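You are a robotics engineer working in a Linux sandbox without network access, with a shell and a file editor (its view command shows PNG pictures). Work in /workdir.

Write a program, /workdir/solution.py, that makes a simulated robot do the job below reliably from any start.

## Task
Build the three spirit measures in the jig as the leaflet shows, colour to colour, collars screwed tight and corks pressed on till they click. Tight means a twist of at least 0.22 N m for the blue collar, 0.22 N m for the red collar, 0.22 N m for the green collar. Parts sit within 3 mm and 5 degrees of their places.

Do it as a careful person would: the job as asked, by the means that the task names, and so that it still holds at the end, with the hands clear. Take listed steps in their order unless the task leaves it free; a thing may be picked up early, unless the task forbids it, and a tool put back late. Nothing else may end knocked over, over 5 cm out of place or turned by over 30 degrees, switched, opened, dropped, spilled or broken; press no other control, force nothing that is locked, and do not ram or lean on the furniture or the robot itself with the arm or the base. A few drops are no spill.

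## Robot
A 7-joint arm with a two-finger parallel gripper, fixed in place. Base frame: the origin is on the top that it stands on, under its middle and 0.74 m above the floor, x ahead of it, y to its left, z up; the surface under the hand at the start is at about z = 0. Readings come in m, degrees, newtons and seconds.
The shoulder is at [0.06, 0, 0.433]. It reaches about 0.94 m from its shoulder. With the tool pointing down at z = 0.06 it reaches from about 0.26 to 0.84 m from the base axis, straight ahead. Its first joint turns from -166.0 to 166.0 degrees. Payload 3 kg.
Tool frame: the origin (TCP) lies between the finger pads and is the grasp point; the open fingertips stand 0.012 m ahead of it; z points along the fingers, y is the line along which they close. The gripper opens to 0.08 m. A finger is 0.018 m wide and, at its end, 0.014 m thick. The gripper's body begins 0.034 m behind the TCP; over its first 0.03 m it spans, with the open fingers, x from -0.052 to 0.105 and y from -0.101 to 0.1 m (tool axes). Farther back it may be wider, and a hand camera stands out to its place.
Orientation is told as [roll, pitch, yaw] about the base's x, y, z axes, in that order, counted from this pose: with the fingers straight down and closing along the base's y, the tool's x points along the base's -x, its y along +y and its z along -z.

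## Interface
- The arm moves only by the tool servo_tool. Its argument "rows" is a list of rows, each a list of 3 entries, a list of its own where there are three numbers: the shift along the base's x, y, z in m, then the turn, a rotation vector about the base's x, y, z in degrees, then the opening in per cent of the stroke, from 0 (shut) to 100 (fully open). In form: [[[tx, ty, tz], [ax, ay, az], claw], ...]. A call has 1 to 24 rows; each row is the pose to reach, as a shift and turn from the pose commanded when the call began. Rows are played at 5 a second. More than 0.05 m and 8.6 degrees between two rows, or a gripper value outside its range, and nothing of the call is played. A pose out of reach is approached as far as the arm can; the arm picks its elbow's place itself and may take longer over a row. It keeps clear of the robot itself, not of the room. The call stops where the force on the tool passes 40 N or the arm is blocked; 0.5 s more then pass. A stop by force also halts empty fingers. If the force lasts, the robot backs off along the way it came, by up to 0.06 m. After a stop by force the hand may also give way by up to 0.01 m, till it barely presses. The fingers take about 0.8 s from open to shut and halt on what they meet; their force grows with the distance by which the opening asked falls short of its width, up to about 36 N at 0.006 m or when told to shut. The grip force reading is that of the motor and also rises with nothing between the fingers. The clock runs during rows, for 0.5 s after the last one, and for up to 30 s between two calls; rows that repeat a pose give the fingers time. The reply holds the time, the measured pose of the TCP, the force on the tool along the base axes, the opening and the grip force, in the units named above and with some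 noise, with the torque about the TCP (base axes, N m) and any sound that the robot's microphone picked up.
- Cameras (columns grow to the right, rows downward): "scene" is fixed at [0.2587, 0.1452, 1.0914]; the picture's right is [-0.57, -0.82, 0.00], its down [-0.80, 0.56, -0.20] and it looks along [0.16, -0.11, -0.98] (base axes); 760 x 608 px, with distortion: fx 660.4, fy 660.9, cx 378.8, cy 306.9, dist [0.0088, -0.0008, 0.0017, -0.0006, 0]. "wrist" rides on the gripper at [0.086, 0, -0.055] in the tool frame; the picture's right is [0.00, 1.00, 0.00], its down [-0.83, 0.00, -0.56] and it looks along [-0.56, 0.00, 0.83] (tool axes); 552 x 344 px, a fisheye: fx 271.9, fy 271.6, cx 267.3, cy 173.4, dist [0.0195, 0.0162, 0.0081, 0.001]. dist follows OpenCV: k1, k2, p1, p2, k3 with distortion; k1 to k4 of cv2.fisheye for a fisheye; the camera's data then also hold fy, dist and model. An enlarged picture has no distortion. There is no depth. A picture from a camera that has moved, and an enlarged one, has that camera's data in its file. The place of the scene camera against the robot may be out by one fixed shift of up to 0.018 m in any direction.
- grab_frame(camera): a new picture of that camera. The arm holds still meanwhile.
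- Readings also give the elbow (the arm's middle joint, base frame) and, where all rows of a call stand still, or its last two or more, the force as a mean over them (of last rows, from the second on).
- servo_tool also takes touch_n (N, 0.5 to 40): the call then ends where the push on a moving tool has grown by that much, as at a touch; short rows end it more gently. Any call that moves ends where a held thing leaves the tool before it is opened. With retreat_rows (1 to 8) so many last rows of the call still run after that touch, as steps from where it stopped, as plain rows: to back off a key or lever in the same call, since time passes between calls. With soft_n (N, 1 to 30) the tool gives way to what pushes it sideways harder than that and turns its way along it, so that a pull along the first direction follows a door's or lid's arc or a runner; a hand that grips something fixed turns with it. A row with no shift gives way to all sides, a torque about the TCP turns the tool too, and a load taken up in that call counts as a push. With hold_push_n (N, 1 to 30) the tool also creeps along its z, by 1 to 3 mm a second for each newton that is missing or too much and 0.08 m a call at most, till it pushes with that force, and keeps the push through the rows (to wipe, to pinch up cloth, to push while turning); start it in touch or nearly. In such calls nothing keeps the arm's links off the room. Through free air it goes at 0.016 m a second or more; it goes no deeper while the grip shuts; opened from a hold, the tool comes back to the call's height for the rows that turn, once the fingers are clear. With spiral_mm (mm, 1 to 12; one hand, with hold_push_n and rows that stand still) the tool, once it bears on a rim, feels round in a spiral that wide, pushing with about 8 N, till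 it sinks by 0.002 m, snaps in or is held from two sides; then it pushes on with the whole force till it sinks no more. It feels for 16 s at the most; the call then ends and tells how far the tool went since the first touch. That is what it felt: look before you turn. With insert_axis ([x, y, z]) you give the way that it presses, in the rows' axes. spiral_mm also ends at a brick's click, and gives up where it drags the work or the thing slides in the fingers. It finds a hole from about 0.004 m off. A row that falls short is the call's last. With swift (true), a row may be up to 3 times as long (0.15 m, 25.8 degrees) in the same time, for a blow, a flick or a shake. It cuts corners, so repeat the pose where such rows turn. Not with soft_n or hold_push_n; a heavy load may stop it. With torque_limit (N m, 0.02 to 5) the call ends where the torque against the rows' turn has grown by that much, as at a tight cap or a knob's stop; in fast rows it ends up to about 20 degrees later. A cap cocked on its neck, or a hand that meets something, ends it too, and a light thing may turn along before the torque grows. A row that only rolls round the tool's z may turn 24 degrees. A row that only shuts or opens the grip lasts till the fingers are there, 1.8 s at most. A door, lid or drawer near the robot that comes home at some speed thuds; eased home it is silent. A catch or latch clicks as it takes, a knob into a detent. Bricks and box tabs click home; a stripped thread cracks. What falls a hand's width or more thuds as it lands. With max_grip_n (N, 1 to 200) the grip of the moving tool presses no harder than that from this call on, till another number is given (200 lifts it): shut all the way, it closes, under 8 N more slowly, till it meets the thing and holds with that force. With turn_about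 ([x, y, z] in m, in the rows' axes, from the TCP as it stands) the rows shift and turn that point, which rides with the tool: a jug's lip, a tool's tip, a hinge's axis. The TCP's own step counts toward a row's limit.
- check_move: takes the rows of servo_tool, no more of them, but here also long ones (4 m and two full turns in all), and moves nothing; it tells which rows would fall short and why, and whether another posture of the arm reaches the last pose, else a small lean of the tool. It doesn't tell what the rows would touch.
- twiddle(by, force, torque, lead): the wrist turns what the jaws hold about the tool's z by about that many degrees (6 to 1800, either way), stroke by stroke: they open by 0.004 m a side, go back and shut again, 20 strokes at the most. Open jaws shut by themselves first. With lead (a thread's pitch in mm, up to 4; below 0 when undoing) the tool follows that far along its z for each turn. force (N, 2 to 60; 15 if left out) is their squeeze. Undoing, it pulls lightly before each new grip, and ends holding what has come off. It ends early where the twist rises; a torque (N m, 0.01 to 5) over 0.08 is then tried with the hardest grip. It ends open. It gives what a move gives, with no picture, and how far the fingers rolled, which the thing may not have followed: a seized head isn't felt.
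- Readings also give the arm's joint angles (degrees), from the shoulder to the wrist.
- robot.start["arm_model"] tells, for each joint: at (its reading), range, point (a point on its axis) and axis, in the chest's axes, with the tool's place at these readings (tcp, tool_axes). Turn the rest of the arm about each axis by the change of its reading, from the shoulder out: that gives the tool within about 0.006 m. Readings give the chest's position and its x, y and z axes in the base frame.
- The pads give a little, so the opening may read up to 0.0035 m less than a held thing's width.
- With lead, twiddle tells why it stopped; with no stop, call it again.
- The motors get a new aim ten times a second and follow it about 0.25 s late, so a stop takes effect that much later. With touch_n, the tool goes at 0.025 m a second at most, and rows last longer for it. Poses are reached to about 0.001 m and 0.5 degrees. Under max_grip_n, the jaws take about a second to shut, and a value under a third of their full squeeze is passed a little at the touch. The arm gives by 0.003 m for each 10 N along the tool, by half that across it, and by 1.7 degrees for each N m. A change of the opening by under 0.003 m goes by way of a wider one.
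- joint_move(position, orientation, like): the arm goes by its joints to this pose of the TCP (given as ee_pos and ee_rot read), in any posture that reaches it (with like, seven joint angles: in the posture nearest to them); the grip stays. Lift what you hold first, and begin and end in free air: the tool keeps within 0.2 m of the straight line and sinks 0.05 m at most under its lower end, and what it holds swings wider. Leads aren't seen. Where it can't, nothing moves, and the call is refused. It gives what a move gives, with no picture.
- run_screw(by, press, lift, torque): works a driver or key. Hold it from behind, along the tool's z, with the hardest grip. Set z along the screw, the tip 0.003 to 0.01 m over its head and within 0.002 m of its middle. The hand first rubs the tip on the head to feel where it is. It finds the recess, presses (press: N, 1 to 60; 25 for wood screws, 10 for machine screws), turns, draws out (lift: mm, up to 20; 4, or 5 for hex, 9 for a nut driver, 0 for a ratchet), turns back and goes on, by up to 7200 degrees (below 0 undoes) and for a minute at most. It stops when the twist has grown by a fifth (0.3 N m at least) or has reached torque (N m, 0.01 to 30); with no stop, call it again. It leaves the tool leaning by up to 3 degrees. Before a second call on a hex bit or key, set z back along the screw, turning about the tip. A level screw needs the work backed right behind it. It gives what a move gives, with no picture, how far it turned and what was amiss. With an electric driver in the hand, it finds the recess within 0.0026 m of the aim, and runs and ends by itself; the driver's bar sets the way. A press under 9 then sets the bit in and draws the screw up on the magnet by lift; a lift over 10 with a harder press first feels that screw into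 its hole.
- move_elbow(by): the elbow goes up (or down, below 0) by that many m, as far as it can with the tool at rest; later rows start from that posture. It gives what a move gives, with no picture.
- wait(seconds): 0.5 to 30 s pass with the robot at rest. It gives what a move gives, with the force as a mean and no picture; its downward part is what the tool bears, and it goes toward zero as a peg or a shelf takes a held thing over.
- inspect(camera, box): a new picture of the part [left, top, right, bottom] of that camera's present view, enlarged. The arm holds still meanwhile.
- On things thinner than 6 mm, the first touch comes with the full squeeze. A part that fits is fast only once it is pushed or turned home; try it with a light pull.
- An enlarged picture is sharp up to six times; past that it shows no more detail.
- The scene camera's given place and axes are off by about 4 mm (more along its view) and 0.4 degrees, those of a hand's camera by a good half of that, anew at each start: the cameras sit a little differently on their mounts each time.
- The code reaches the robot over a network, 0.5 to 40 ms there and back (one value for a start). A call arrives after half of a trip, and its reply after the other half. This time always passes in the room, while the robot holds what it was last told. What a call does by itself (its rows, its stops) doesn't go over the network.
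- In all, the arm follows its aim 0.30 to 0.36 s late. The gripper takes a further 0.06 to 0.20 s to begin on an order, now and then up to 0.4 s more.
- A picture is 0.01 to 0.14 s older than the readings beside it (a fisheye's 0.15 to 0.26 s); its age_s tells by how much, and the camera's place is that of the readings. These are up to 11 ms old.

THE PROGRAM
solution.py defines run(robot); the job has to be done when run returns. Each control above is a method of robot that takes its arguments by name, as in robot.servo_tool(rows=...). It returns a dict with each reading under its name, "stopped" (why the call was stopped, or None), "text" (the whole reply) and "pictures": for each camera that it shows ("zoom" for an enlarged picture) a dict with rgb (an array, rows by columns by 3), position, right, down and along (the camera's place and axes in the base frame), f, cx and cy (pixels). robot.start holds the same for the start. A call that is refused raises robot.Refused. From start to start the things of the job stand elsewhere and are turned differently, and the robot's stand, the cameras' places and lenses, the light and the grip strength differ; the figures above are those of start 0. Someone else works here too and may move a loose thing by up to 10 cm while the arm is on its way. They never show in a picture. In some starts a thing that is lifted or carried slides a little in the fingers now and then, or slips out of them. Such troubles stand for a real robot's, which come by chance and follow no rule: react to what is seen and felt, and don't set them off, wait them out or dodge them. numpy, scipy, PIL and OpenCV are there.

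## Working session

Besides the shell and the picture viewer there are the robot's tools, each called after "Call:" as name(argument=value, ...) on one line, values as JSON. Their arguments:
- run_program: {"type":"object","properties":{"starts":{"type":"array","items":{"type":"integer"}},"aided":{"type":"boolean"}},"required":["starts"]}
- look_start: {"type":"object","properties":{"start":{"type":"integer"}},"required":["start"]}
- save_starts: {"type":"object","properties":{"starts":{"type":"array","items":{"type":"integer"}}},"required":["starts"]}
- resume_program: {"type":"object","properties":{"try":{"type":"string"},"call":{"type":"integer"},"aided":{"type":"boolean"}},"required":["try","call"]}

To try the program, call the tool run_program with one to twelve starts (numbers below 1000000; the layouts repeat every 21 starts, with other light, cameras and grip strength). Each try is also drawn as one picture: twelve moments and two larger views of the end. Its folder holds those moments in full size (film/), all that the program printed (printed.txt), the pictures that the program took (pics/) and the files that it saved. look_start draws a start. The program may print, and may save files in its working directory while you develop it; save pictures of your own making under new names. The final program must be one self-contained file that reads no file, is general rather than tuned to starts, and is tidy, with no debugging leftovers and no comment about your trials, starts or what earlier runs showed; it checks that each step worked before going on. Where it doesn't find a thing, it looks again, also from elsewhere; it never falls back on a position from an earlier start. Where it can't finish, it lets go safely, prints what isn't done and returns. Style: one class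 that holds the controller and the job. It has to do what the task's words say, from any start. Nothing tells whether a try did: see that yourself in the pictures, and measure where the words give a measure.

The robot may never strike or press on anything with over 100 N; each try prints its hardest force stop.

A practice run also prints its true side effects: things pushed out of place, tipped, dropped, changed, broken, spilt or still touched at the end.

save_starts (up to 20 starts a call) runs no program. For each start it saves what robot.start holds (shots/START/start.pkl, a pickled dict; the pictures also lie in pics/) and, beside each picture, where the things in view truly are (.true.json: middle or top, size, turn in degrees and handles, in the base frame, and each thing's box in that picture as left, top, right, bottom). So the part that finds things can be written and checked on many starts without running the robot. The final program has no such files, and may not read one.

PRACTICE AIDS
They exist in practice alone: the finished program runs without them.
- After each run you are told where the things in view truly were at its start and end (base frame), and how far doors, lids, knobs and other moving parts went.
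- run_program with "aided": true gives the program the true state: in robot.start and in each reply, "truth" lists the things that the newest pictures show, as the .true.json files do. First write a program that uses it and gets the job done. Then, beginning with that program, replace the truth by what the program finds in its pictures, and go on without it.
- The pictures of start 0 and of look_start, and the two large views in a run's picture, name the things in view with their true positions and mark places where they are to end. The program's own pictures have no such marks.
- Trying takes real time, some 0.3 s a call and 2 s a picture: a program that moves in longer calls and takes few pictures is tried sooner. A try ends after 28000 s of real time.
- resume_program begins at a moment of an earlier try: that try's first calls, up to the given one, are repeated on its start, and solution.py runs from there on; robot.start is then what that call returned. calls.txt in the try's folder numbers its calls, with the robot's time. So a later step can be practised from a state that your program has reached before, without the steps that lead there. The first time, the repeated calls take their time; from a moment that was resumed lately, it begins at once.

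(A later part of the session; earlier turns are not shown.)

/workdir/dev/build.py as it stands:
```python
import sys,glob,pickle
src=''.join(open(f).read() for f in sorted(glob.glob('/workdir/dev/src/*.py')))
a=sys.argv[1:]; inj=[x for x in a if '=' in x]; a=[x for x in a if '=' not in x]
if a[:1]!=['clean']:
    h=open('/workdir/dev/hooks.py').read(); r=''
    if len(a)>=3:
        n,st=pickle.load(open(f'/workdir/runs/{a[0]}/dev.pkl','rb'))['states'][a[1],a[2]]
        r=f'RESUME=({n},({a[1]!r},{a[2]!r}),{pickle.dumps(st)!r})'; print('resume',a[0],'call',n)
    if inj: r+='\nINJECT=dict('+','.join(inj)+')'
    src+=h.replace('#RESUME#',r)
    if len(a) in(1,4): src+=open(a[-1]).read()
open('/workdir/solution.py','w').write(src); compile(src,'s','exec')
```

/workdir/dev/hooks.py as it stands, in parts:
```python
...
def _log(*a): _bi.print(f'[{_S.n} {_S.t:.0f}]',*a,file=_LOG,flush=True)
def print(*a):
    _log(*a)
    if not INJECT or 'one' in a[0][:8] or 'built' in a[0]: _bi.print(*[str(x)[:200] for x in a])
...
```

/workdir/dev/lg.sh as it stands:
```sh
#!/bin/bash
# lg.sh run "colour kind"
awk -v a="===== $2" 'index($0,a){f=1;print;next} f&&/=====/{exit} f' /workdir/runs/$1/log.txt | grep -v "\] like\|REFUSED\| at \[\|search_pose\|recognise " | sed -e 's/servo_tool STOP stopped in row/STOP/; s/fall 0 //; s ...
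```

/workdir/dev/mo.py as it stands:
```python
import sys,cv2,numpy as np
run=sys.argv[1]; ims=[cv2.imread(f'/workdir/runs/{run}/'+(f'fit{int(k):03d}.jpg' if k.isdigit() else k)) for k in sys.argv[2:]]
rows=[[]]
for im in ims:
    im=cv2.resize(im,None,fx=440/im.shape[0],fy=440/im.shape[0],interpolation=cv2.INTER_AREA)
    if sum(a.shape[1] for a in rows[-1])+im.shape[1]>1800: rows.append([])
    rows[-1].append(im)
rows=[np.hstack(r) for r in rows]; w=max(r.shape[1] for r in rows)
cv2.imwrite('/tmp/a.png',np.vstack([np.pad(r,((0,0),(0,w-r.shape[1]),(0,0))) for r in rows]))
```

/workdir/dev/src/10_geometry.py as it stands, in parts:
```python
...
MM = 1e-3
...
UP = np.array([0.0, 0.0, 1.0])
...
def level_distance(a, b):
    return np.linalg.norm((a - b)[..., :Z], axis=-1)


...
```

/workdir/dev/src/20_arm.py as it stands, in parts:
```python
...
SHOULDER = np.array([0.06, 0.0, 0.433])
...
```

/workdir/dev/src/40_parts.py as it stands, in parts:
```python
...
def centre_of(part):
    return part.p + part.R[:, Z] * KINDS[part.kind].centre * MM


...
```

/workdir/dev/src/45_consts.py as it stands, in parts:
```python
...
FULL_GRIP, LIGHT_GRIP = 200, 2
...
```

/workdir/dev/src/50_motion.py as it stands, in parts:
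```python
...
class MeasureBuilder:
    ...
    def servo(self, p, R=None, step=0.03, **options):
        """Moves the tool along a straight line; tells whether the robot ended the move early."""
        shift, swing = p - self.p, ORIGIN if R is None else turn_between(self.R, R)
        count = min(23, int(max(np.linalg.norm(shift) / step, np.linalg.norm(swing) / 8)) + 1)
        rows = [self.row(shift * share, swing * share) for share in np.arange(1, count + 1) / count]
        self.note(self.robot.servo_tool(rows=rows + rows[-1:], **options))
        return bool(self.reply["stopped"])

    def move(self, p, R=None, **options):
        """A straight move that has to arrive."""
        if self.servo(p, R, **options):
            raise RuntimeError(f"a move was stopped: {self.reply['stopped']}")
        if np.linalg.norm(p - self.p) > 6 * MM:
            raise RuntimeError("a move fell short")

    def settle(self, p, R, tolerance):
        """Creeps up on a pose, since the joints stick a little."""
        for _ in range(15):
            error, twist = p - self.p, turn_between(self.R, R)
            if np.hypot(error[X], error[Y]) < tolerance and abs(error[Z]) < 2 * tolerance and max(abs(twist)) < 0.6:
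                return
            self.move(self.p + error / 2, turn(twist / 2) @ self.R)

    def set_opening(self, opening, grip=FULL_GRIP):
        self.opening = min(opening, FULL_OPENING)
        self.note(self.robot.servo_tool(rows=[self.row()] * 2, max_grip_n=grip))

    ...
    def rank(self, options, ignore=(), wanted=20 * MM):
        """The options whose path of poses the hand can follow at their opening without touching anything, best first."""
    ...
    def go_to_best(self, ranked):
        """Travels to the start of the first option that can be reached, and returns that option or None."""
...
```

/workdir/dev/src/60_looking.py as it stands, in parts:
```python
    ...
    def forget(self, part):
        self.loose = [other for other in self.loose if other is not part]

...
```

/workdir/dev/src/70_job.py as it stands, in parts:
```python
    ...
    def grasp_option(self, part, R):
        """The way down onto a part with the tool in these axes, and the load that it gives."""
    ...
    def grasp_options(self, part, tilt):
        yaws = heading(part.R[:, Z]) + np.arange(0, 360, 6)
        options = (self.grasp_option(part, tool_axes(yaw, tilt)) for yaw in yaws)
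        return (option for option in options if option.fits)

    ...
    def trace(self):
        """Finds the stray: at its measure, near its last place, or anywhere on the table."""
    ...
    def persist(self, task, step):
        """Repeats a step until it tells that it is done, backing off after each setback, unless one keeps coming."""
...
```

View /tmp/a.png

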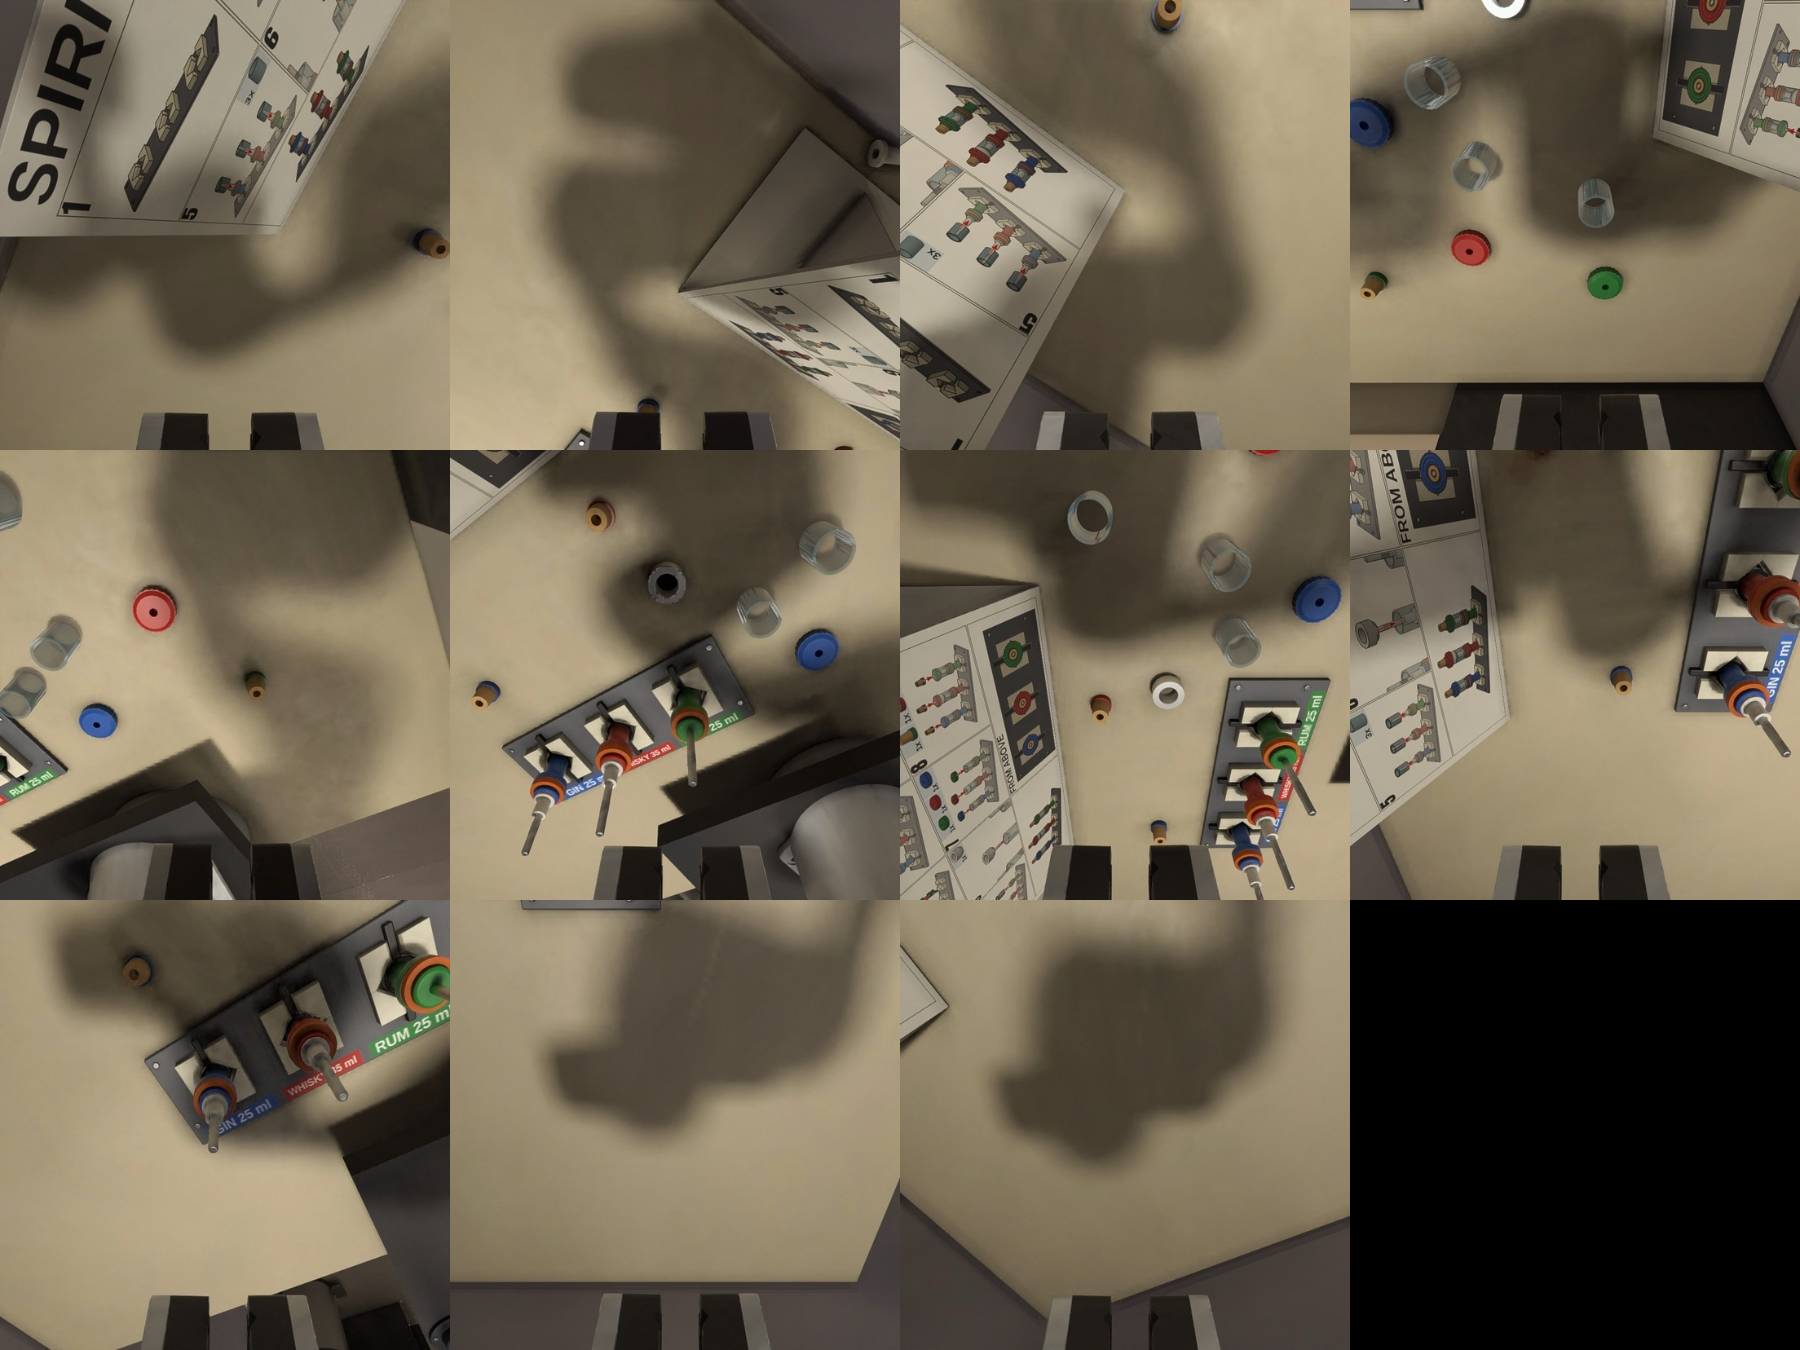

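```bash
cd /workdir/dev; cat > t24.py <<'E'
import re,glob,sys,numpy as np
for f in sorted(glob.glob(f'/workdir/runs/{sys.argv[1]}/log.txt')):
    last=None; pos=None
    for l in open(f):
        m=re.search(r'DROP (\w+) \w* *\[(.*?)\] lean (\d+)',l)
        if m: last=('inj',m[1],np.array(m[2].split(','),float),m[3])
        m=re.search(r'STOP .* \[([-\d.]+, [-\d.]+, [-\d.]+)\] \[',l)
        if m: pos=np.array(m[1].split(','),float)*1e3
        m=re.search(r'^\[(\d+).*the (\w+) is not in the fingers',l)
        if m and not last: last=('nat',m[2],None,m[1])
        m=re.search(r' at \[(.*?)\]',l)
        if m and last and last[2] is None: last=(last[0],last[1],np.array(m[1].split(),float)*1e3,last[3])
        m=re.search(r'search_pose (\w+) \d (\w+) \w* *\[(.*?)\] lean (\d+) sup ([\d.]+)',l)
        if m and last and float(m[5])>0.52 and m[1]!='measure_load':
            e=np.array(m[3].split(','),float); print(f.split('/')[-2],last[0],last[1],last[2].round(),'->',e,'lean',m[4],'moved %.0f'%np.hypot(*(e-last[2])[:2])); last=None
        if '=====' in l: last=None
E
python t24.py '0[23][1-5]*' | sort -k3,3 | cut -c1-120; sed -n 390,398p ../runs/031_start27/calls.txt
```

```text
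025_start4 nat body [-143.  303.  194.] -> [-148.  290.   44.] lean 1 moved 14
025_start4 nat body [160. 602. 209.] -> [162. 602.  46.] lean 0 moved 2
025_start4 nat body [160. 602. 210.] -> [159. 603.  46.] lean 0 moved 1
025_start6 inj body [315. 165. 120.] -> [365. 141.   4.] lean 0 moved 55
025_start6 inj body [444. 332. 148.] -> [451. 183.  19.] lean 85 moved 149
025_start6 nat body [105. 557. 211.] -> [ 94. 546.  46.] lean 0 moved 16
025_start6 nat body [446. 474. 209.] -> [445. 473.  46.] lean 0 moved 1
031_start30 nat body [265. 495. 193.] -> [265. 495.  54.] lean 0 moved 0
025_start4 inj collar [260. 119. 224.] -> [302. 488.   9.] lean 174 moved 371
025_start4 inj collar [327.  50. 184.] -> [326.  50. 130.] lean 0 moved 1
025_start6 inj collar [379.  52. 215.] -> [386.  25.  17.] lean 146 moved 28
022_start5 nat cork [ 417. -206.   86.] -> [ 477. -205.   15.] lean 0 moved 60
025_start4 inj cork [242. 196. 190.] -> [346. 298.  15.] lean 180 moved 146
025_start4 nat cork [ 26. 400. 128.] -> [-101.  322.   10.] lean 98 moved 149
025_start8 inj cork [265. 395. 231.] -> [265. 395. 150.] lean 0 moved 0
025_start8 inj cork [272. 204. 224.] -> [340. 184.  10.] lean 98 moved 71
031_start26 nat cork [460. -84. 173.] -> [ 442. -165.   15.] lean 0 moved 83
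022_start1 nat plunger [264. 567.  87.] -> [214. 518.  13.] lean 0 moved 70
025_start4 inj plunger [263. 219. 187.] -> [263. 219.  13.] lean 0 moved 0
025_start6 inj plunger [229. 308. 135.] -> [130. 264.   9.] lean 99 moved 108
025_start8 inj plunger [308. 349. 196.] -> [308. 348.  21.] lean 0 moved 1
031_start27 nat plunger [499. 598.  88.] -> [466. 503.  13.] lean 0 moved 101
025_start6 inj seal [306. 183. 186.] -> [493. 148.   4.] lean 0 moved 190
025_start8 inj seal [307. 396. 215.] -> [390. 162.  20.] lean 90 moved 248
031_start27 nat seal [265. 200. 200.] -> [385. 255.   5.] lean 0 moved 132
025_start4 nat spacer [437. -77. 154.] -> [644.  44.  10.] lean 180 moved 240
031_start30 nat spacer [383.  -2.  77.] -> [377. -11.  10.] lean 180 moved 11
031_start30 nat spacer [397. -70.  85.] -> [ 354. -136.   10.] lean 180 moved 79
031_start30 nat spacer [427.  42.  85.] -> [382.  -2.  10.] lean 180 moved 63
022_start3 nat tube [454. -37. 288.] -> [618. 202.  18.] lean 90 moved 290
025_start4 inj tube [546.  28. 117.] -> [607. -24.  17.] lean 90 moved 80
025_start8 inj tube [106. 507. 187.] -> [104. 507.  22.] lean 0 moved 2
025_start8 inj tube [264. 299. 181.] -> [263. 299.  97.] lean 2 moved 1
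025_start8 inj tube [512. -65. 215.] -> [ 464. -241.   18.] lean 90 moved 182
031_start26 nat tube [ 186. -205.  108.] -> [ 170. -122.   22.] lean 0 moved 85
390 882.2 s joint_move
391 883.7 s servo_tool
392 886.9 s servo_tool
393 888.0 s servo_tool
394 889.4 s servo_tool
395 890.7 s servo_tool
396 893.6 s joint_move
397 895.6 s joint_move
398 895.6 s grab_frame
```

```bash
cd /workdir/dev; ./lg.sh 031_start30 "red spacer" 150 | grep -v "no way look_at"; ./lg.sh 031_start25 "green seal" 150| grep -v "no way look_at"; ./lg.sh 031_start27 "red seal" 150| grep -v "no way look_at" | head -12;  ./lg.sh 031_start30 "blue body" 150| grep -v "no way look_at" | head -12
```

```text
[306 643] ===== red spacer call 306
[306 643] -- attempt 1 call 306
[309 650] way fetch 60 cost 1.1 gap 28 tilt 0 [-12 26 1 160 2 -6 16]
[312 652] fit043 sight_part spacer p [396.6 -70.1 0. ] d [0.2 0.1 0. ] rot [0. 0. 0.] sup 0.91
[315 660] red spacer: the spacer is not in the fingers
[318 663] -- attempt 2 call 318
[327 676] candidates 3 ['spacer'] 6 ['spacer [353, -136, 11] lean 0 0.88', 'spacer [534, -29, 10] lean 180 0.32', 'spacer [516, 185, 18] lean 90 0.28'
[342 711] fit044 study spacer p [354.2 -135.6 20.8] d [0.9 0. 20.8] rot [163.9 74.3 0. ] sup 0.60
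[342 711] -- attempt 3 call 342
[344 737] way fetch 140 cost 40.2 gap 15 tilt 28 [26 46 -19 138 128 -15 -14]
[349 745] no way deliver 0
[353 754] way set_down 103 cost 15.6 gap 5 tilt 60 [6 36 -14 140 83 68 4]
[354 757] let go spacer [424, 88, 29] lean 92 force [1.3, 0.9, -0.4] w 0.0353
[368 777] candidates 3 ['spacer'] 7 ['spacer [427, 44, 11] lean 0 0.91', 'spacer [533, -29, 10] lean 180 0.33', 'spacer [512, 197, 18] lean 90 0.30', 
[379 816] fit045 study spacer p [427.2 42.7 0. ] d [-0. -1.1 0. ] rot [-0.1 0. 0.1] sup 0.76
[379 816] -- attempt 4 call 379
[380 833] way fetch 60 cost 1.1 gap 28 tilt 0 [13 27 1 154 36 -1 22]
[385 842] red spacer: the spacer is not in the fingers
[388 845] -- attempt 5 call 388
[397 862] candidates 3 ['spacer'] 7 ['spacer [383, -2, 11] lean 0 0.89', 'spacer [314, 258, 26] lean 90 0.36', 'spacer [537, -26, 10] lean 180 0.35', 
[408 906] fit046 study spacer p [382.1 -2. 20.7] d [-0.5 0. 20.7] rot [163.8 74.3 -0.1] sup 0.61
[408 906] -- attempt 6 call 408
[410 938] way fetch 381 cost 40.2 gap 15 tilt 28 [-7 28 7 147 -26 35 -179]
[414 947] STOP 3: the held thing left the tool None [0.3826, -0.0025, 0.0767] [0.2, -1.0, 0.2] 0.0
[414 947] red spacer: the spacer is not in the fingers
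[417 951] -- attempt 7 call 417
[427 968] candidates 3 ['spacer'] 7 ['spacer [377, -12, 11] lean 0 0.86', 'spacer [211, 62, 11] lean 0 0.29', 'spacer [469, 160, 11] lean 0 0.26', 'sp
[438 1005] fit047 study spacer p [377.4 -10.4 21.7] d [0.6 1.3 21.7] rot [161.9 73.4 -2.3] sup 0.49
[464 1056] candidates 8 ['spacer'] 33 ['spacer [377, -12, 10] lean 180 0.95', 'spacer [207, 413, 26] lean 90 0.61', 'spacer [207, 481, 26] lean 90 0.6
[476 1104] fit048 study spacer p [377.4 -11.3 21.1] d [0.9 0.9 0.1] rot [-0.1 -0.1 0.1] sup 0.61
[476 1104] -- attempt 8 call 476
[478 1132] way fetch 498 cost 39.8 gap 15 tilt 28 [-3 27 -3 149 41 32 -176]
[483 1140] no way deliver 0
[486 1150] way set_down 101 cost 15.6 gap 5 tilt 60 [-12 39 0 128 44 69 10]
[487 1153] let go spacer [420, 46, 28] lean 93 force [0.1, 0.5, -0.2] w 0.0342
[501 1174] candidates 3 ['spacer'] 7 ['spacer [429, 10, 11] lean 0 0.90', 'spacer [515, 189, 18] lean 90 0.36', 'spacer [534, -29, 10] lean 180 0.33',
[511 1216] fit049 study spacer p [429. 10.1 0.3] d [0.1 0. 0.3] rot [-0. 0.2 0.1] sup 0.75
[511 1216] -- attempt 9 call 511
[512 1239] way fetch 60 cost 1.3 gap 28 tilt 0 [-2 27 -1 155 -20 -2 13]
[519 1254] way deliver 36 cost 0.9 gap 50 tilt 0 fall 2 [48 7 14 147 -4 25 16]
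[521 1256] fit050 measure_load spacer p [-0. 0.1 26.3] d [-0.2 0.1 0.5] rot [0.1 -0.2 -0. ] sup 0.79
[521 1256] fit051 measure_body body p [264.8 400.1 8. ] d [-0.3 -0.2 0. ] rot [0. -0. 0.] sup 0.77
[523 1262] let go spacer [265, 401, 126] lean 0 force [0.0, 1.1, 0.7] w 0.0349
[528 1266] fit052 glance_at spacer p [264.2 400.6 112.6] d [-0.6 0.5 -0.2] rot [0. 0. -0.] sup 0.92
[528 1266] RESULT red spacer drop None ok attempts 9 624s
[189 393] ===== green seal call 189
[189 393] -- attempt 1 call 189
[192 405] way fetch 7 cost 7.3 gap 9 tilt 46 [82 31 10 147 1 48 7]
[195 408] fit020 sight_part spacer p [13.5 256.3 0. ] d [-0.2 0.2 0. ] rot [0. 0. 0.] sup 0.08
[195 408] green seal: the seal is not where it was
[198 414] -- attempt 2 call 198
[207 426] candidates 3 ['seal'] 10 ['seal [-5, 319, 4] lean 0 0.92', 'seal [198, 99, 28] lean 90 -0.39', 'seal [72, 219, 20] lean 90 -0.40', 'seal [11
[217 451] fit021 study seal p [-5.3 318.2 0.8] d [0.2 -0.7 0.8] rot [0.5 0.2 -131.1] sup 0.74
[217 451] -- attempt 3 call 217
[219 484] way fetch 207 cost 7.8 gap 9 tilt 46 [76 34 12 139 26 49 13]
[227 499] way deliver 16 cost 0.5 gap 33 tilt 46 [22 10 -7 148 -7 67 -5]
[229 500] fit022 measure_load seal p [-12.2 0.2 11.8] d [-0.1 0.2 -0. ] rot [0.1 0.4 0. ] sup 0.96
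[229 500] fit023 measure_body body p [324.8 49.3 8. ] d [-0.1 -0.1 0. ] rot [0. 0. 0.1] sup 0.79
[232 508] STOP 4: touch None [0.3243, 0.0485, 0.0964] [0.5, -0.7, 0.4] 0.0373
[249 526] STOP 4: touch None [0.3266, 0.0501, 0.0977] [0.0, -0.1, -0.3] 0.0373
[253 531] STOP 3: touch None [0.3228, 0.0488, 0.1] [-0.3, 0.1, -0.4] 0.0372
[266 545] STOP 4: touch None [0.3247, 0.0491, 0.0971] [0.7, 0.8, 0.0] 0.0372
[270 550] STOP 4: touch None [0.3241, 0.0491, 0.0962] [-0.3, -0.3, 0.1] 0.0372
[277 558] STOP 4: touch None [0.3235, 0.0504, 0.0976] [0.6, -0.7, 0.2] 0.0372
[280 561] STOP 4: touch None [0.3257, 0.0482, 0.0962] [-0.7, 0.0, -0.3] 0.0372
[281 563] green seal: the seal caught on its way down
[283 564] -- attempt 4 call 283
[284 566] way deliver 16 cost 0.1 gap 33 tilt 46 [21 10 -6 149 -7 67 -5]
[286 567] fit024 measure_load seal p [-12.1 0.2 11.9] d [0.1 0. 0.1] rot [0. 1.2 0. ] sup 0.97
[286 567] fit025 measure_body body p [324.9 49.1 8. ] d [0.1 -0.2 0. ] rot [-0. 0. 0.1] sup 0.83
[289 575] STOP 6: touch None [0.3251, 0.0491, 0.0839] [-0.2, -0.7, 0.4] 0.0372
[289 575] let go seal [325, 49, 71] lean 0 force [-0.2, -0.7, 0.4] w 0.0372
[294 581] fit026 glance_at seal p [324.7 49.2 68.6] d [-0.3 0.1 1.6] rot [-3.7 3.2 0. ] sup 0.79
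[311 611] fit027 search_measure seal p [325.3 49.5 67.5] d [0.3 0.4 -11.5] rot [-0.7 -0.2 0. ] sup 0.77
[311 611] fit028 fit_on_seat seal p [325.2 49.5 67.5] d [0.3 0.4 0.5] rot [-0.5 -0. -0. ] sup 0.78
[311 611] RESULT green seal drop None ok attempts 4 218s
[185 438] ===== red seal call 185
[185 438] -- attempt 1 call 185
[187 459] way fetch 307 cost 10.4 gap 9 tilt 46 [66 46 1 108 -31 67 -17]
[190 461] fit018 sight_part seal p [313.9 407.8 0. ] d [0. 0.2 0. ] rot [0. 0. 0.] sup 0.95
[198 478] way deliver 1 cost 3.5 gap 7 tilt 46 [30 7 1 150 24 66 13]
[200 479] fit019 measure_load seal p [-12. 0. 11.6] d [0.5 0. -0.4] rot [0. -1.7 0. ] sup 0.96
[200 479] fit020 measure_body body p [265. 199.5 8. ] d [0.1 -0.4 0. ] rot [0. 0. 0.2] sup 0.73
[201 480] STOP 1: the held thing left the tool thud [0.2654, 0.1999, 0.2002] [0.3, 0.2, -0.7] 0.0
[201 480] red seal: the seal is not in the fingers
[204 483] -- attempt 2 call 204
[220 508] fit021 search_measure seal p [262.4 200.5 63.1] d [-2.5 1.1 -15.9] rot [6.3 22.7 -0.3] sup 0.36
[220 508] fit022 fit_on_seat seal p [265.2 199.5 66.5] d [0.2 0. -0.5] rot [-0.1 -0.4 0. ] sup 0.45
[51 96] ===== blue body call 51
[51 96] -- attempt 1 call 51
[53 115] way fetch 58 cost 0.5 gap 111 tilt 0 [88 16 -8 139 5 25 94]
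[56 118] fit003 sight_part body p [150.6 483.9 0. ] d [-0.4 0.1 0. ] rot [0. 0. 0.2] sup 0.89
[62 130] blue body: the body is not in the fingers
[65 133] -- attempt 2 call 65
[78 154] fit004 search_measure body p [265.1 495. 9.1] d [-0. 0.1 -10.9] rot [-0. -0. 134.9] sup 0.77
[78 154] fit005 fit_on_seat body p [265. 494.9 8.9] d [-0.1 -0.1 0.9] rot [-0.1 0. 0.4] sup 0.81
[78 154] RESULT blue body drop None ok attempts 2 58s
```

```bash
cd /workdir/dev; python mo.py 031_start30 43 44 setback315_wrist.jpg setback385_wrist.jpg 45; sed -n '311,316p;380,386p' ../runs/031_start30/calls.txt; grep -n "^\[31[0-5] \|^\[38[0-5] " ../runs/031_start30/log.txt | cut -c1-200
```

```text
311 652.1 s wait
312 652.1 s inspect
313 657.4 s servo_tool
314 658.9 s servo_tool
315 660.2 s servo_tool
316 660.2 s grab_frame
380 833.4 s joint_move
381 834.6 s servo_tool
382 837.9 s servo_tool
383 838.9 s servo_tool
384 840.2 s servo_tool
385 841.5 s servo_tool
386 841.5 s grab_frame
152:[312 652]     recognise spacer None 0.88 [0.  1.9 0. ]
153:[312 652]     fit043 sight_part spacer p [396.6 -70.1   0. ] d [0.2 0.1 0. ] rot [0. 0. 0.] sup 0.91
154:[315 660] red spacer: the spacer is not in the fingers
169:[380 833]     way fetch 60 cost 1.1 gap 28 tilt 0 fall 0 [ 13  27   1 154  36  -1  22]
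170:[385 842] red spacer: the spacer is not in the fingers
```

View /tmp/a.png

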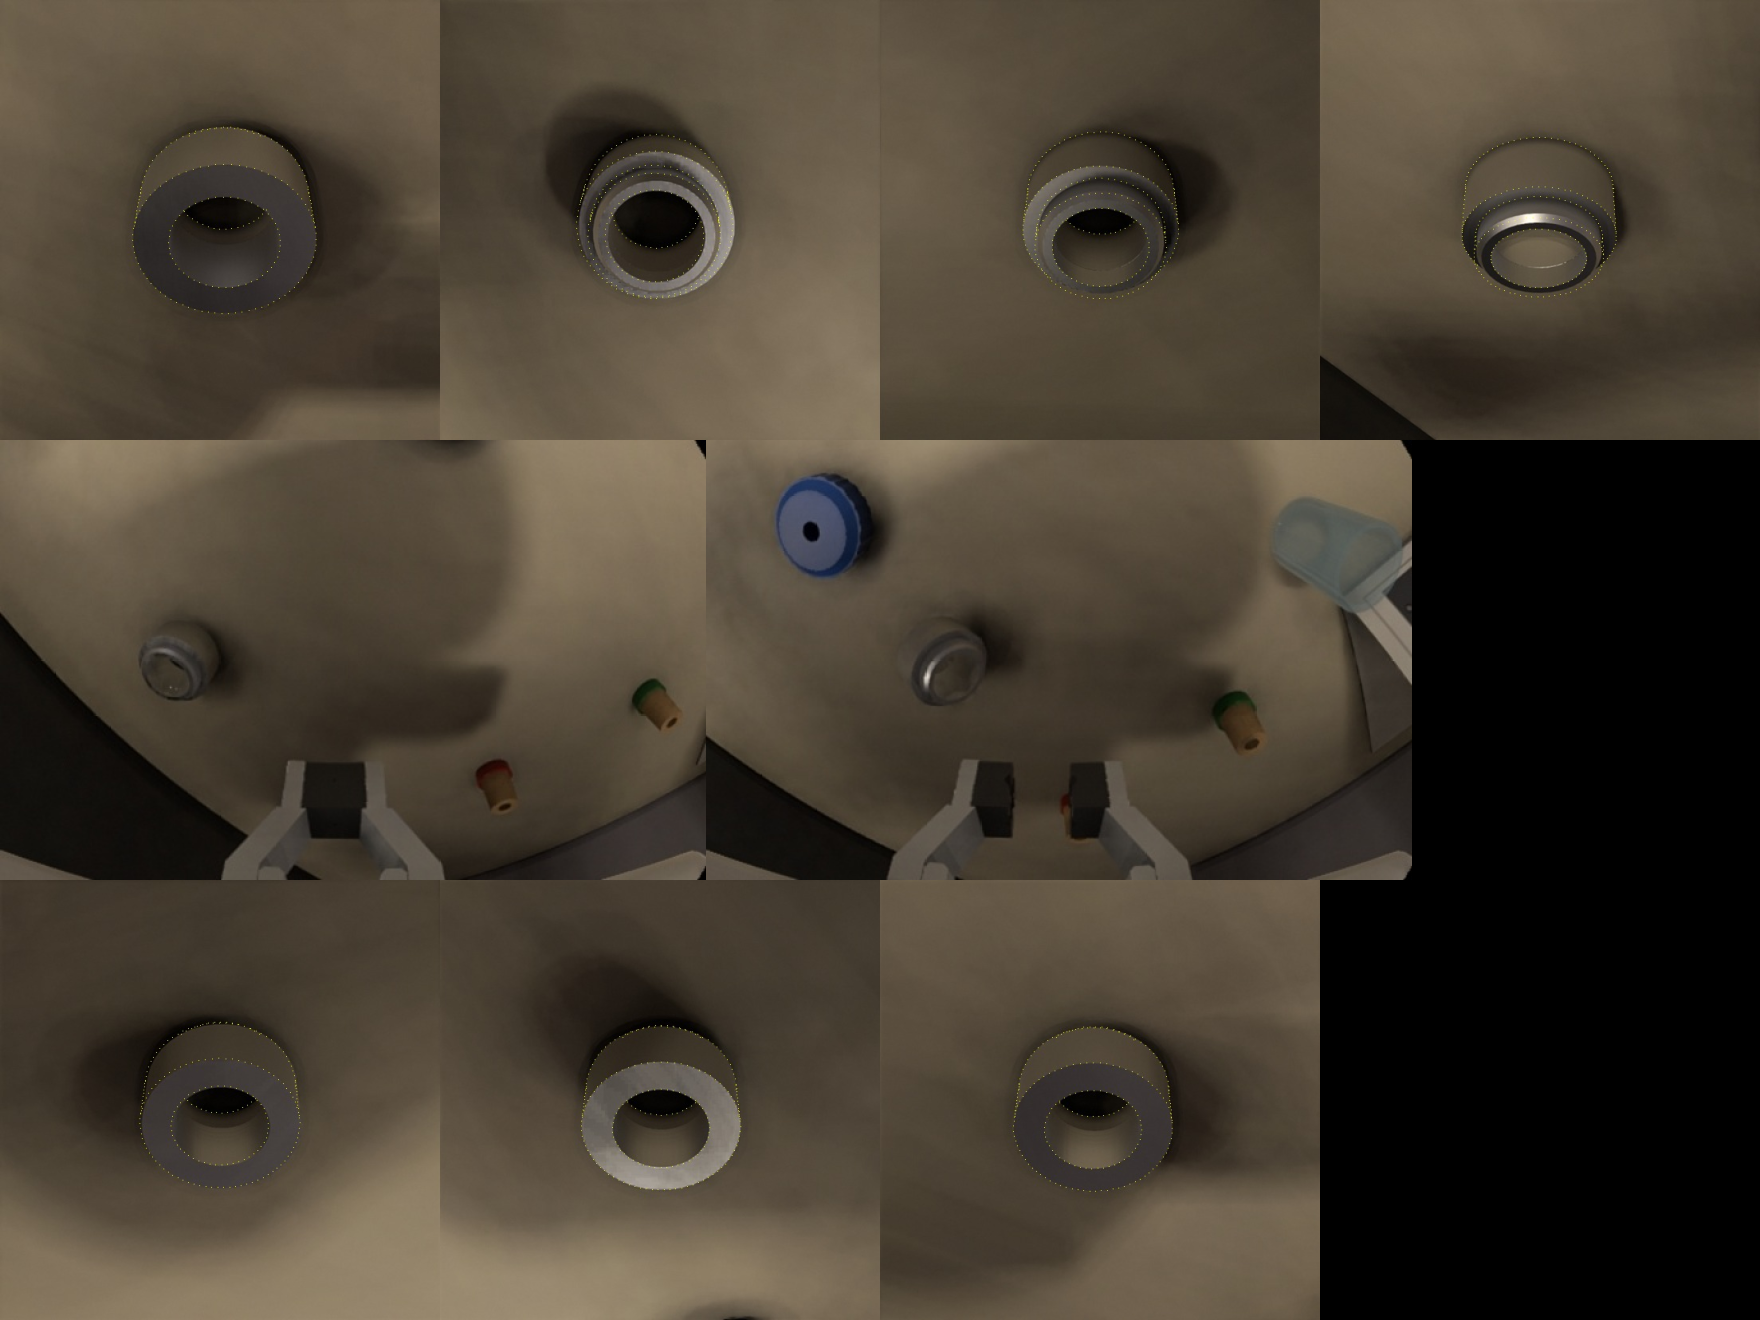

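```bash
cd /workdir/dev; cat > exp6.py <<'E'


def EXPERIMENT(b):
    b.persist('stock',b.take_stock)
    NAMES=dict(spacer='spacer ring',plunger='plunger',cork='cork',tube='sight tube',collar='collar',seal='seal ring')
    def where(kind,p):
        b.robot.grab_frame(camera='wrist')
        T=[t for t in _S.truth if NAMES[kind] in t['name']]
        return min(T,key=lambda t:np.linalg.norm(np.array(t['centre'])-p),default=None)
    def room(p): return min(level_distance(p.p,o.p) for o in b.loose if o is not p)-0.3*abs(level_distance(p.p,SHOULDER)-0.5)
    for kind in ('spacer','plunger','cork','tube','collar','seal'):
        part=max((p for p in b.loose if p.kind==kind),key=room); _log('=====',kind,part.p)
        try:
          for i in range(12):
            grip=(200,8)[i%2]
            ways=b.rank(b.grasp_options(part,0),[part]); way=b.go_to_best(ways) if i==0 or level_distance(b.p,part.p)>0.02 else way
            if way is None: break
            R=way.path[0][1]; b.set_opening(way.opening)
            (above,_),*_x,(p,_y)=b.grasp_option(part,R).path
            b.move(above,R); b.move(p+UP*MM,R); b.settle(p,R,0.8*MM); b.set_opening(0,grip); w0=b.width; g0=b.reply['grip_force']; trace=[]
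            if w0>0.003:
                for q in (p+0.03*UP,p+0.06*UP,p+0.06*UP+R[:,0]*0.04,p+0.06*UP-R[:,0]*0.04,p+0.06*UP):
                    b.servo(q,R); trace.append((round(b.width*1e3,1),round(b.reply['grip_force'])))
                    if b.width<0.003: break
            else: b.move(above,R)
            at=b.p.copy(); T=where(kind,centre_of(part)); lost=b.width<0.003
            _log('TRIAL',kind,grip,(round(w0*1e3,1),g0),trace,'LOST' if lost else 'held',T and (np.round((np.array(T['centre'])-at)*1e3).tolist(),T.get('tilt')))
            if not lost:
                b.servo(p,R,touch_n=4); b.set_opening(0,LIGHT_GRIP); b.set_opening(b.width+0.012,LIGHT_GRIP); b.move(above,R)
            else: b.servo(np.r_[b.p[:2],0.25]); b.robot.wait(seconds=2)
            T=where(kind,centre_of(part))
            if lost: _log('   ends',T and (np.round((np.array(T['centre'])-at)*1e3).tolist(),T.get('tilt')))
            if T is None or 10<T.get('tilt',0)<170 or np.linalg.norm(np.array(T['centre'])-centre_of(part))>0.3: 
                b.forget(part); rest=[p for p in b.loose if p.kind==kind]
                if not rest: break
                part=max(rest,key=room); continue
            part.p=np.r_[T['centre'][:2],0]
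        except (RuntimeError,b.robot.Refused) as e: _log('ERR',e)
        b.set_opening(0.06); b.servo(np.r_[b.p[:2],0.25])
E
python build.py exp6.py
```

```text
(no output)
```

Call:
run_program(starts=[30,27], aided=true)

```text
start 30: the program ran to its end; ended at 1623 s after 1188 calls; force stops 0; side effects: none; picture: runs/032_start30/film.png
truly, at the start (base frame, m): blue valve body middle [0.15, 0.484, 0.075], turned -122.0 degrees; seal ring middle [0.22, 0.611, 0.004], turned 19.0 degrees; plunger middle [0.363, 0.451, 0.013], turned 65.0 degrees; sight tube middle [0.146, 0.272, 0.022], turned 84.0 degrees; red valve body middle [0.449, 0.728, 0.082], turned -6.0 degrees; seal ring middle [0.456, 0.618, 0.004], turned -84.0 degrees; plunger middle [0.279, 0.755, 0.013], turned 112.0 degrees; sight tube middle [0.463, 0.171, 0.022], turned -110.0 degrees; spacer ring middle [0.397, -0.07, 0.011], turned 84.0 degrees; green valve body middle [0.42, 0.53, 0.075], turned 146.0 degrees; seal ring middle [0.091, 0.6, 0.004], turned 179.0 degrees; plunger middle [0.358, 0.708, 0.013], turned -49.0 degrees; sight tube middle [0.222, 0.173, 0.022], turned -143.0 degrees; blue collar middle [0.315, 0.018, 0.007], turned -54.0 degrees; blue cork middle [0.209, 0.059, 0.015], turned 120.0 degrees; red collar middle [0.358, 0.16, 0.007], turned -173.0 degrees
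truly, at the end (base frame, m): blue valve body middle [0.15, 0.484, 0.075], turned -122.0 degrees; seal ring middle [0.22, 0.611, 0.004], turned 19.0 degrees; plunger middle [0.356, 0.387, 0.013], turned 61.0 degrees; sight tube middle [0.146, 0.272, 0.022], turned 84.0 degrees; red valve body middle [0.449, 0.728, 0.082], turned -6.0 degrees; seal ring middle [0.456, 0.618, 0.004], turned -84.0 degrees; plunger middle [0.279, 0.755, 0.013], turned 112.0 degrees; sight tube middle [0.463, 0.172, 0.022], turned -116.0 degrees; spacer ring middle [0.398, -0.07, 0.011], turned 91.0 degrees; green valve body middle [0.42, 0.53, 0.075], turned 146.0 degrees; seal ring middle [0.092, 0.602, 0.004], turned -177.0 degrees; plunger middle [0.358, 0.708, 0.013], turned -49.0 degrees; sight tube middle [0.222, 0.173, 0.022], turned -143.0 degrees; blue collar middle [0.315, 0.018, 0.007], turned -54.0 degrees; blue cork middle [0.209, 0.059, 0.015], turned 120.0 degrees; red collar middle [0.359, 0.164, 0.007], turned -177.0 degrees
real 1441 s cpu 119

start 27: the program ran to its end; ended at 1668 s after 1220 calls; force stops 1, the hardest at 40 N; side effects: none; picture: runs/032_start27/film.png
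truly, at the start (base frame, m): blue valve body middle [0.269, 0.575, 0.075], turned -33.0 degrees; seal ring middle [0.407, 0.166, 0.004], turned 135.0 degrees; plunger middle [0.499, 0.598, 0.013], turned -117.0 degrees; sight tube middle [0.465, -0.119, 0.022], turned -24.0 degrees; red valve body middle [0.448, 0.474, 0.082], turned 66.0 degrees; seal ring middle [0.079, 0.425, 0.004], turned 164.0 degrees; plunger middle [0.151, 0.255, 0.013], turned -25.0 degrees; sight tube middle [0.319, -0.004, 0.022], turned -89.0 degrees; spacer ring middle [0.386, 0.061, 0.011], turned -51.0 degrees; green valve body middle [0.049, 0.334, 0.075], turned -111.0 degrees; seal ring middle [0.314, 0.408, 0.004], turned 18.0 degrees; plunger middle [0.204, 0.459, 0.013], turned 174.0 degrees; sight tube middle [0.344, -0.08, 0.022], turned -25.0 degrees; blue collar middle [0.242, -0.043, 0.007], turned -63.0 degrees; blue cork middle [0.373, 0.282, 0.015], turned -167.0 degrees; red collar middle [0.32, -0.184, 0.007], turned 175.0 degrees
truly, at the end (base frame, m): blue valve body middle [0.269, 0.575, 0.075], turned -33.0 degrees; seal ring middle [0.407, 0.166, 0.004], turned 135.0 degrees; plunger middle [0.499, 0.598, 0.013], turned -117.0 degrees; sight tube middle [0.508, -0.161, 0.018], turned -6.0 degrees; red valve body middle [0.448, 0.474, 0.082], turned 66.0 degrees; seal ring middle [0.079, 0.425, 0.004], turned 164.0 degrees; plunger middle [0.151, 0.255, 0.013], turned -25.0 degrees; sight tube middle [0.319, -0.004, 0.022], turned -89.0 degrees; spacer ring middle [0.392, 0.05, 0.011], turned -38.0 degrees; green valve body middle [0.049, 0.334, 0.075], turned -111.0 degrees; seal ring middle [0.307, 0.411, 0.004], turned 15.0 degrees; plunger middle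 [0.208, 0.458, 0.013], turned 174.0 degrees; sight tube middle [0.346, -0.079, 0.022], turned -26.0 degrees; blue collar middle [0.242, -0.043, 0.007], turned -63.0 degrees; blue cork middle [0.364, 0.269, 0.015], turned -160.0 degrees; red collar middle [0.32, -0.184, 0.007], turned 175.0 degrees
real 1492 s cpu 120
```

```bash
cd /workdir/runs; for r in 032_start30 032_start27; do echo "## $r"; grep -c TRIAL $r/log.txt; grep "=====\|LOST\|ends\|ERR\|STOP.*force on" $r/log.txt | sed 's/\.0\b//g' | cut -c1-190; grep "TRIAL.*held" $r/log.txt | sed 's/\.0\b//g; s/\[(.*)\]//' | awk '{print $4,$5,$6,$7,$9,$10,$11,$12}' | awk '{k=$1" "$2; a[k]=a[k]" "$7} END{for(k in a) print k,a[k]}' | sort | tr -d '],'; done
```

```text
## 032_start30
72
[51 91] ===== spacer [ 0.39693463 -0.07192006  0.        ]
[243 356] ===== plunger [0.36294315 0.45076334 0.        ]
[254 375] TRIAL plunger 200 (0, 16) [] LOST ([-3, -65, -75], 0)
[257 379]    ends ([-3, -65, -75], 0)
[434 614] ===== cork [ 0.53546196 -0.02898961  0.        ]
[556 777] TRIAL cork 8 (18.4, 7.2) [(18.4, 8), (18.4, 7), (18.4, 7), (18.4, 8), (0.1, 6)] LOST ([0, -18, -71], 0)
[559 782]    ends ([-330, 86, -71], 0)
[624 869] ===== tube [0.46342041 0.17125507 0.        ]
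[810 1116] ===== collar [0.40506752 0.34480244 0.        ]
[865 1190] TRIAL collar 8 (42.1, 7.8) [(42.1, 8), (18.8, 0), (0, 8)] LOST ([40, 9, -67], 0)
[868 1194]    ends ([-8, -180, -67], 0)
[999 1370] ===== seal [0.09103031 0.59982216 0.        ]
collar 200  -7 -8 -7 -7 -6 -14
collar 8  -7 -6 -7 -7 -8
cork 200  -12 -12 -12 -11 -71 -12
cork 8  -12 -11 -12 -11 -11
plunger 200  -15 -15 -16 -16 -15
plunger 8  -15 -16 -15 -15 -15 -17
seal 200  -9 -9 -10 -10 -10 -10
seal 8  -9 -10 -10 -11 -13 -10
spacer 200  -15 -15 -16 -15 -15 -15
spacer 8  -15 -15 -14 -16 -15 -15
tube 200  -25 -26 -25 -25 -25 -26
tube 8  -26 -25 -25 -26 -26 -26
## 032_start27
72
[48 82] ===== spacer [0.38527592 0.06002049 0.        ]
[104 164] TRIAL spacer 8 (35.6, 8.2) [(18.7, 0), (0, 35)] LOST ([4, -2, -74], 0)
[107 168]    ends ([4, -2, -74], 0)
[212 314] servo_tool STOP stopped in row 3: the force on the tool passed its limit at 40 N (the  None [0.3904, 0.0575, 0.0333] [0.5, 0.1, 0.7] 0
[235 346] ===== plunger [0.20409937 0.45927523 0.        ]
[432 611] ===== cork [0.37316207 0.28216013 0.        ]
[476 668] TRIAL cork 200 (17.8, 45.3) [(17.8, 45), (17.8, 45), (17.5, 45), (17.5, 45), (0, 35)] LOST ([-10, -9, -70], 0)
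[479 672]    ends ([-10, -9, -70], 0)
[632 873] ===== tube [ 0.46473394 -0.11947154  0.        ]
[723 996] TRIAL tube 8 (35.1, 9.6) [(35.1, 9), (35.1, 9), (18.3, 0), (0.9, 0)] LOST ([80, -57, -90], 90)
[726 1000]    ends ([80, -57, -90], 90)
[824 1132] ===== collar [ 0.48111646 -0.23698184  0.        ]
[1019 1395] ===== seal [0.31381826 0.40805356 0.        ]
collar 200  -7 -6 -6 -6 -7 -7
collar 8  -7 -7 -7 -7 -7 -7
cork 200  -10 -12 -11 -10 -10
cork 8  -15 -11 -11 -11 -11 -11
plunger 200  -16 -15 -15 -16 -16 -16
plunger 8  -15 -15 -16 -15 -16 -16
seal 200  -10 -9 -9 -9 -9 -9
seal 8  -10 -8 -10 -9 -10 -9
spacer 200  -15 -15 -17 -15 -15 -15
spacer 8  -15 -15 -15 -14 -15
tube 200  -24 -26 -25 -23 -25 -26
tube 8  -25 -25 -27 -26 -28
```

```bash
cd /workdir/dev; grep -h "STOP" ../runs/032_*/log.txt | grep -v "touch" | cut -c1-150; cat > /workdir/solution.py <<'E'
import cv2, numpy as np
def run(robot):
    def show(tag,r):
        print(tag,r['t'],r['ee_pos'],r['gripper_width'],r['grip_force'],r['contact_force'],r.get('stopped'),r.get('heard'))
    def pic(tag):
        r=robot.grab_frame(camera='wrist'); cv2.imwrite(f'x_{tag}.jpg',r['pictures']['wrist']['rgb'][:,:,::-1])
        T=r['truth'] if isinstance(r['truth'],list) else r['truth']['things']
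        print(tag,[(t['centre'],t.get('tilt')) for t in T if 'spacer' in t['name']])
    show('start',robot.start); pic('a')
    show('close',robot.servo_tool(rows=[[[0,0,0],[0,0,0],0.0]]*2,max_grip_n=200)); pic('b')
    show('lift',robot.servo_tool(rows=[[[0,0,z],[0,0,0],0.0] for z in (0.02,0.04,0.06,0.06)])); pic('c')
E
```

```text
[102 162] servo_tool STOP stopped in row 2: the held thing left the tool None [0.3867, 0.0616, 0.056] [0.3, 0.0, -0.7] 0.0187
[212 314] servo_tool STOP stopped in row 3: the force on the tool passed its limit at 40 N (the  None [0.3904, 0.0575, 0.0333] [0.5, 0.1, 0.7] 0.0
[461 651] servo_tool STOP stopped in row 2: the held thing left the tool None [0.3751, 0.283, 0.0469] [0.0, 0.8, 0.4] 0.0001
[477 669] servo_tool STOP stopped in row 1: the held thing left the tool None [0.3734, 0.283, 0.0854] [0.0, 0.6, -0.2] 0.0
[493 691] servo_tool STOP stopped in row 2: the held thing left the tool None [0.364, 0.2737, 0.0612] [0.2, 0.5, 0.1] 0.0
[721 994] servo_tool STOP stopped in row 3: the held thing left the tool None [0.5036, -0.1311, 0.1073] [0.3, -1.2, 1.2] 0.0183
[1035 1421] servo_tool STOP stopped in row 2: the held thing left the tool None [0.3128, 0.4072, 0.0489] [-0.4, -0.1, -0.4] 0.0
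[479 676] servo_tool STOP stopped in row 2: the held thing left the tool None [0.536, -0.0285, 0.06] [-0.2, 0.2, -0.1] 0.0001
[555 777] servo_tool STOP stopped in row 3: the held thing left the tool None [0.5386, -0.0275, 0.0864] [0.0, 0.5, 0.2] 0.0001
[863 1188] servo_tool STOP stopped in row 3: the held thing left the tool None [0.4055, 0.3455, 0.0736] [-0.1, 0.0, -0.2] 0.0188
```

Call:
resume_program(try="031_start30", call=313, aided=true)

```text
start 30: the program ran to its end; ended at 659 s after 5 calls; force stops 0; side effects: ms spacer whisky is still touched; picture: runs/033_start30/film.png
truly, at the start (base frame, m): blue valve body middle [0.15, 0.484, 0.075], turned -122.0 degrees; seal ring middle [0.22, 0.611, 0.004], turned 19.0 degrees; plunger middle [0.363, 0.451, 0.013], turned 65.0 degrees; sight tube middle [0.146, 0.272, 0.022], turned 84.0 degrees; red valve body middle [0.449, 0.728, 0.082], turned -6.0 degrees; seal ring middle [0.456, 0.618, 0.004], turned -84.0 degrees; plunger middle [0.279, 0.755, 0.013], turned 112.0 degrees; sight tube middle [0.463, 0.171, 0.022], turned -110.0 degrees; spacer ring middle [0.397, -0.07, 0.011], turned 84.0 degrees; green valve body middle [0.42, 0.53, 0.075], turned 146.0 degrees; seal ring middle [0.091, 0.6, 0.004], turned 179.0 degrees; plunger middle [0.358, 0.708, 0.013], turned -49.0 degrees; sight tube middle [0.222, 0.173, 0.022], turned -143.0 degrees; blue collar middle [0.315, 0.018, 0.007], turned -54.0 degrees; blue cork middle [0.209, 0.059, 0.015], turned 120.0 degrees; red collar middle [0.358, 0.16, 0.007], turned -173.0 degrees
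truly, at the end (base frame, m): blue valve body middle [0.267, 0.441, 0.033], turned 54.0 degrees; seal ring middle [0.266, 0.496, 0.026], turned -29.0 degrees; plunger middle [0.265, 0.495, 0.021], turned 107.0 degrees; sight tube middle [0.158, 0.352, 0.022], turned 85.0 degrees; red valve body middle [0.265, 0.4, 0.09], turned -90.0 degrees; seal ring middle [0.265, 0.305, 0.071], turned 110.0 degrees; plunger middle [0.265, 0.4, 0.095], turned -21.0 degrees; sight tube middle [0.463, 0.171, 0.022], turned -110.0 degrees; spacer ring middle [0.397, -0.071, 0.071], turned 84.0 degrees; green valve body middle [0.265, 0.305, 0.083], turned 90.0 degrees; seal ring middle [0.265, 0.4, 0.071], turned 23.0 degrees; plunger middle [0.358, 0.708, 0.013], turned -49.0 degrees; sight tube middle [0.265, 0.4, 0.097], turned 61.0 degrees; blue collar middle [0.315, 0.018, 0.007], turned -54.0 degrees; blue cork middle [0.209, 0.059, 0.015], turned 120.0 degrees; red collar middle [0.358, 0.16, 0.007], turned -173.0 degrees
start 656.4 [0.3969, -0.0696, 0.0253] 0.0531 0.1 [0.5, 0.2, -0.6] None None
a [([0.397, -0.07, 0.011], 0)]
close 657.9 [0.3968, -0.0696, 0.0255] 0.035 20.3 [-0.1, 0.2, 0.2] None None
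b [([0.397, -0.07, 0.011], 0)]
lift 659.4 [0.3965, -0.0707, 0.0861] 0.035 21.0 [0.1, 0.2, -0.4] None None
c [([0.397, -0.071, 0.071], 0)]
```

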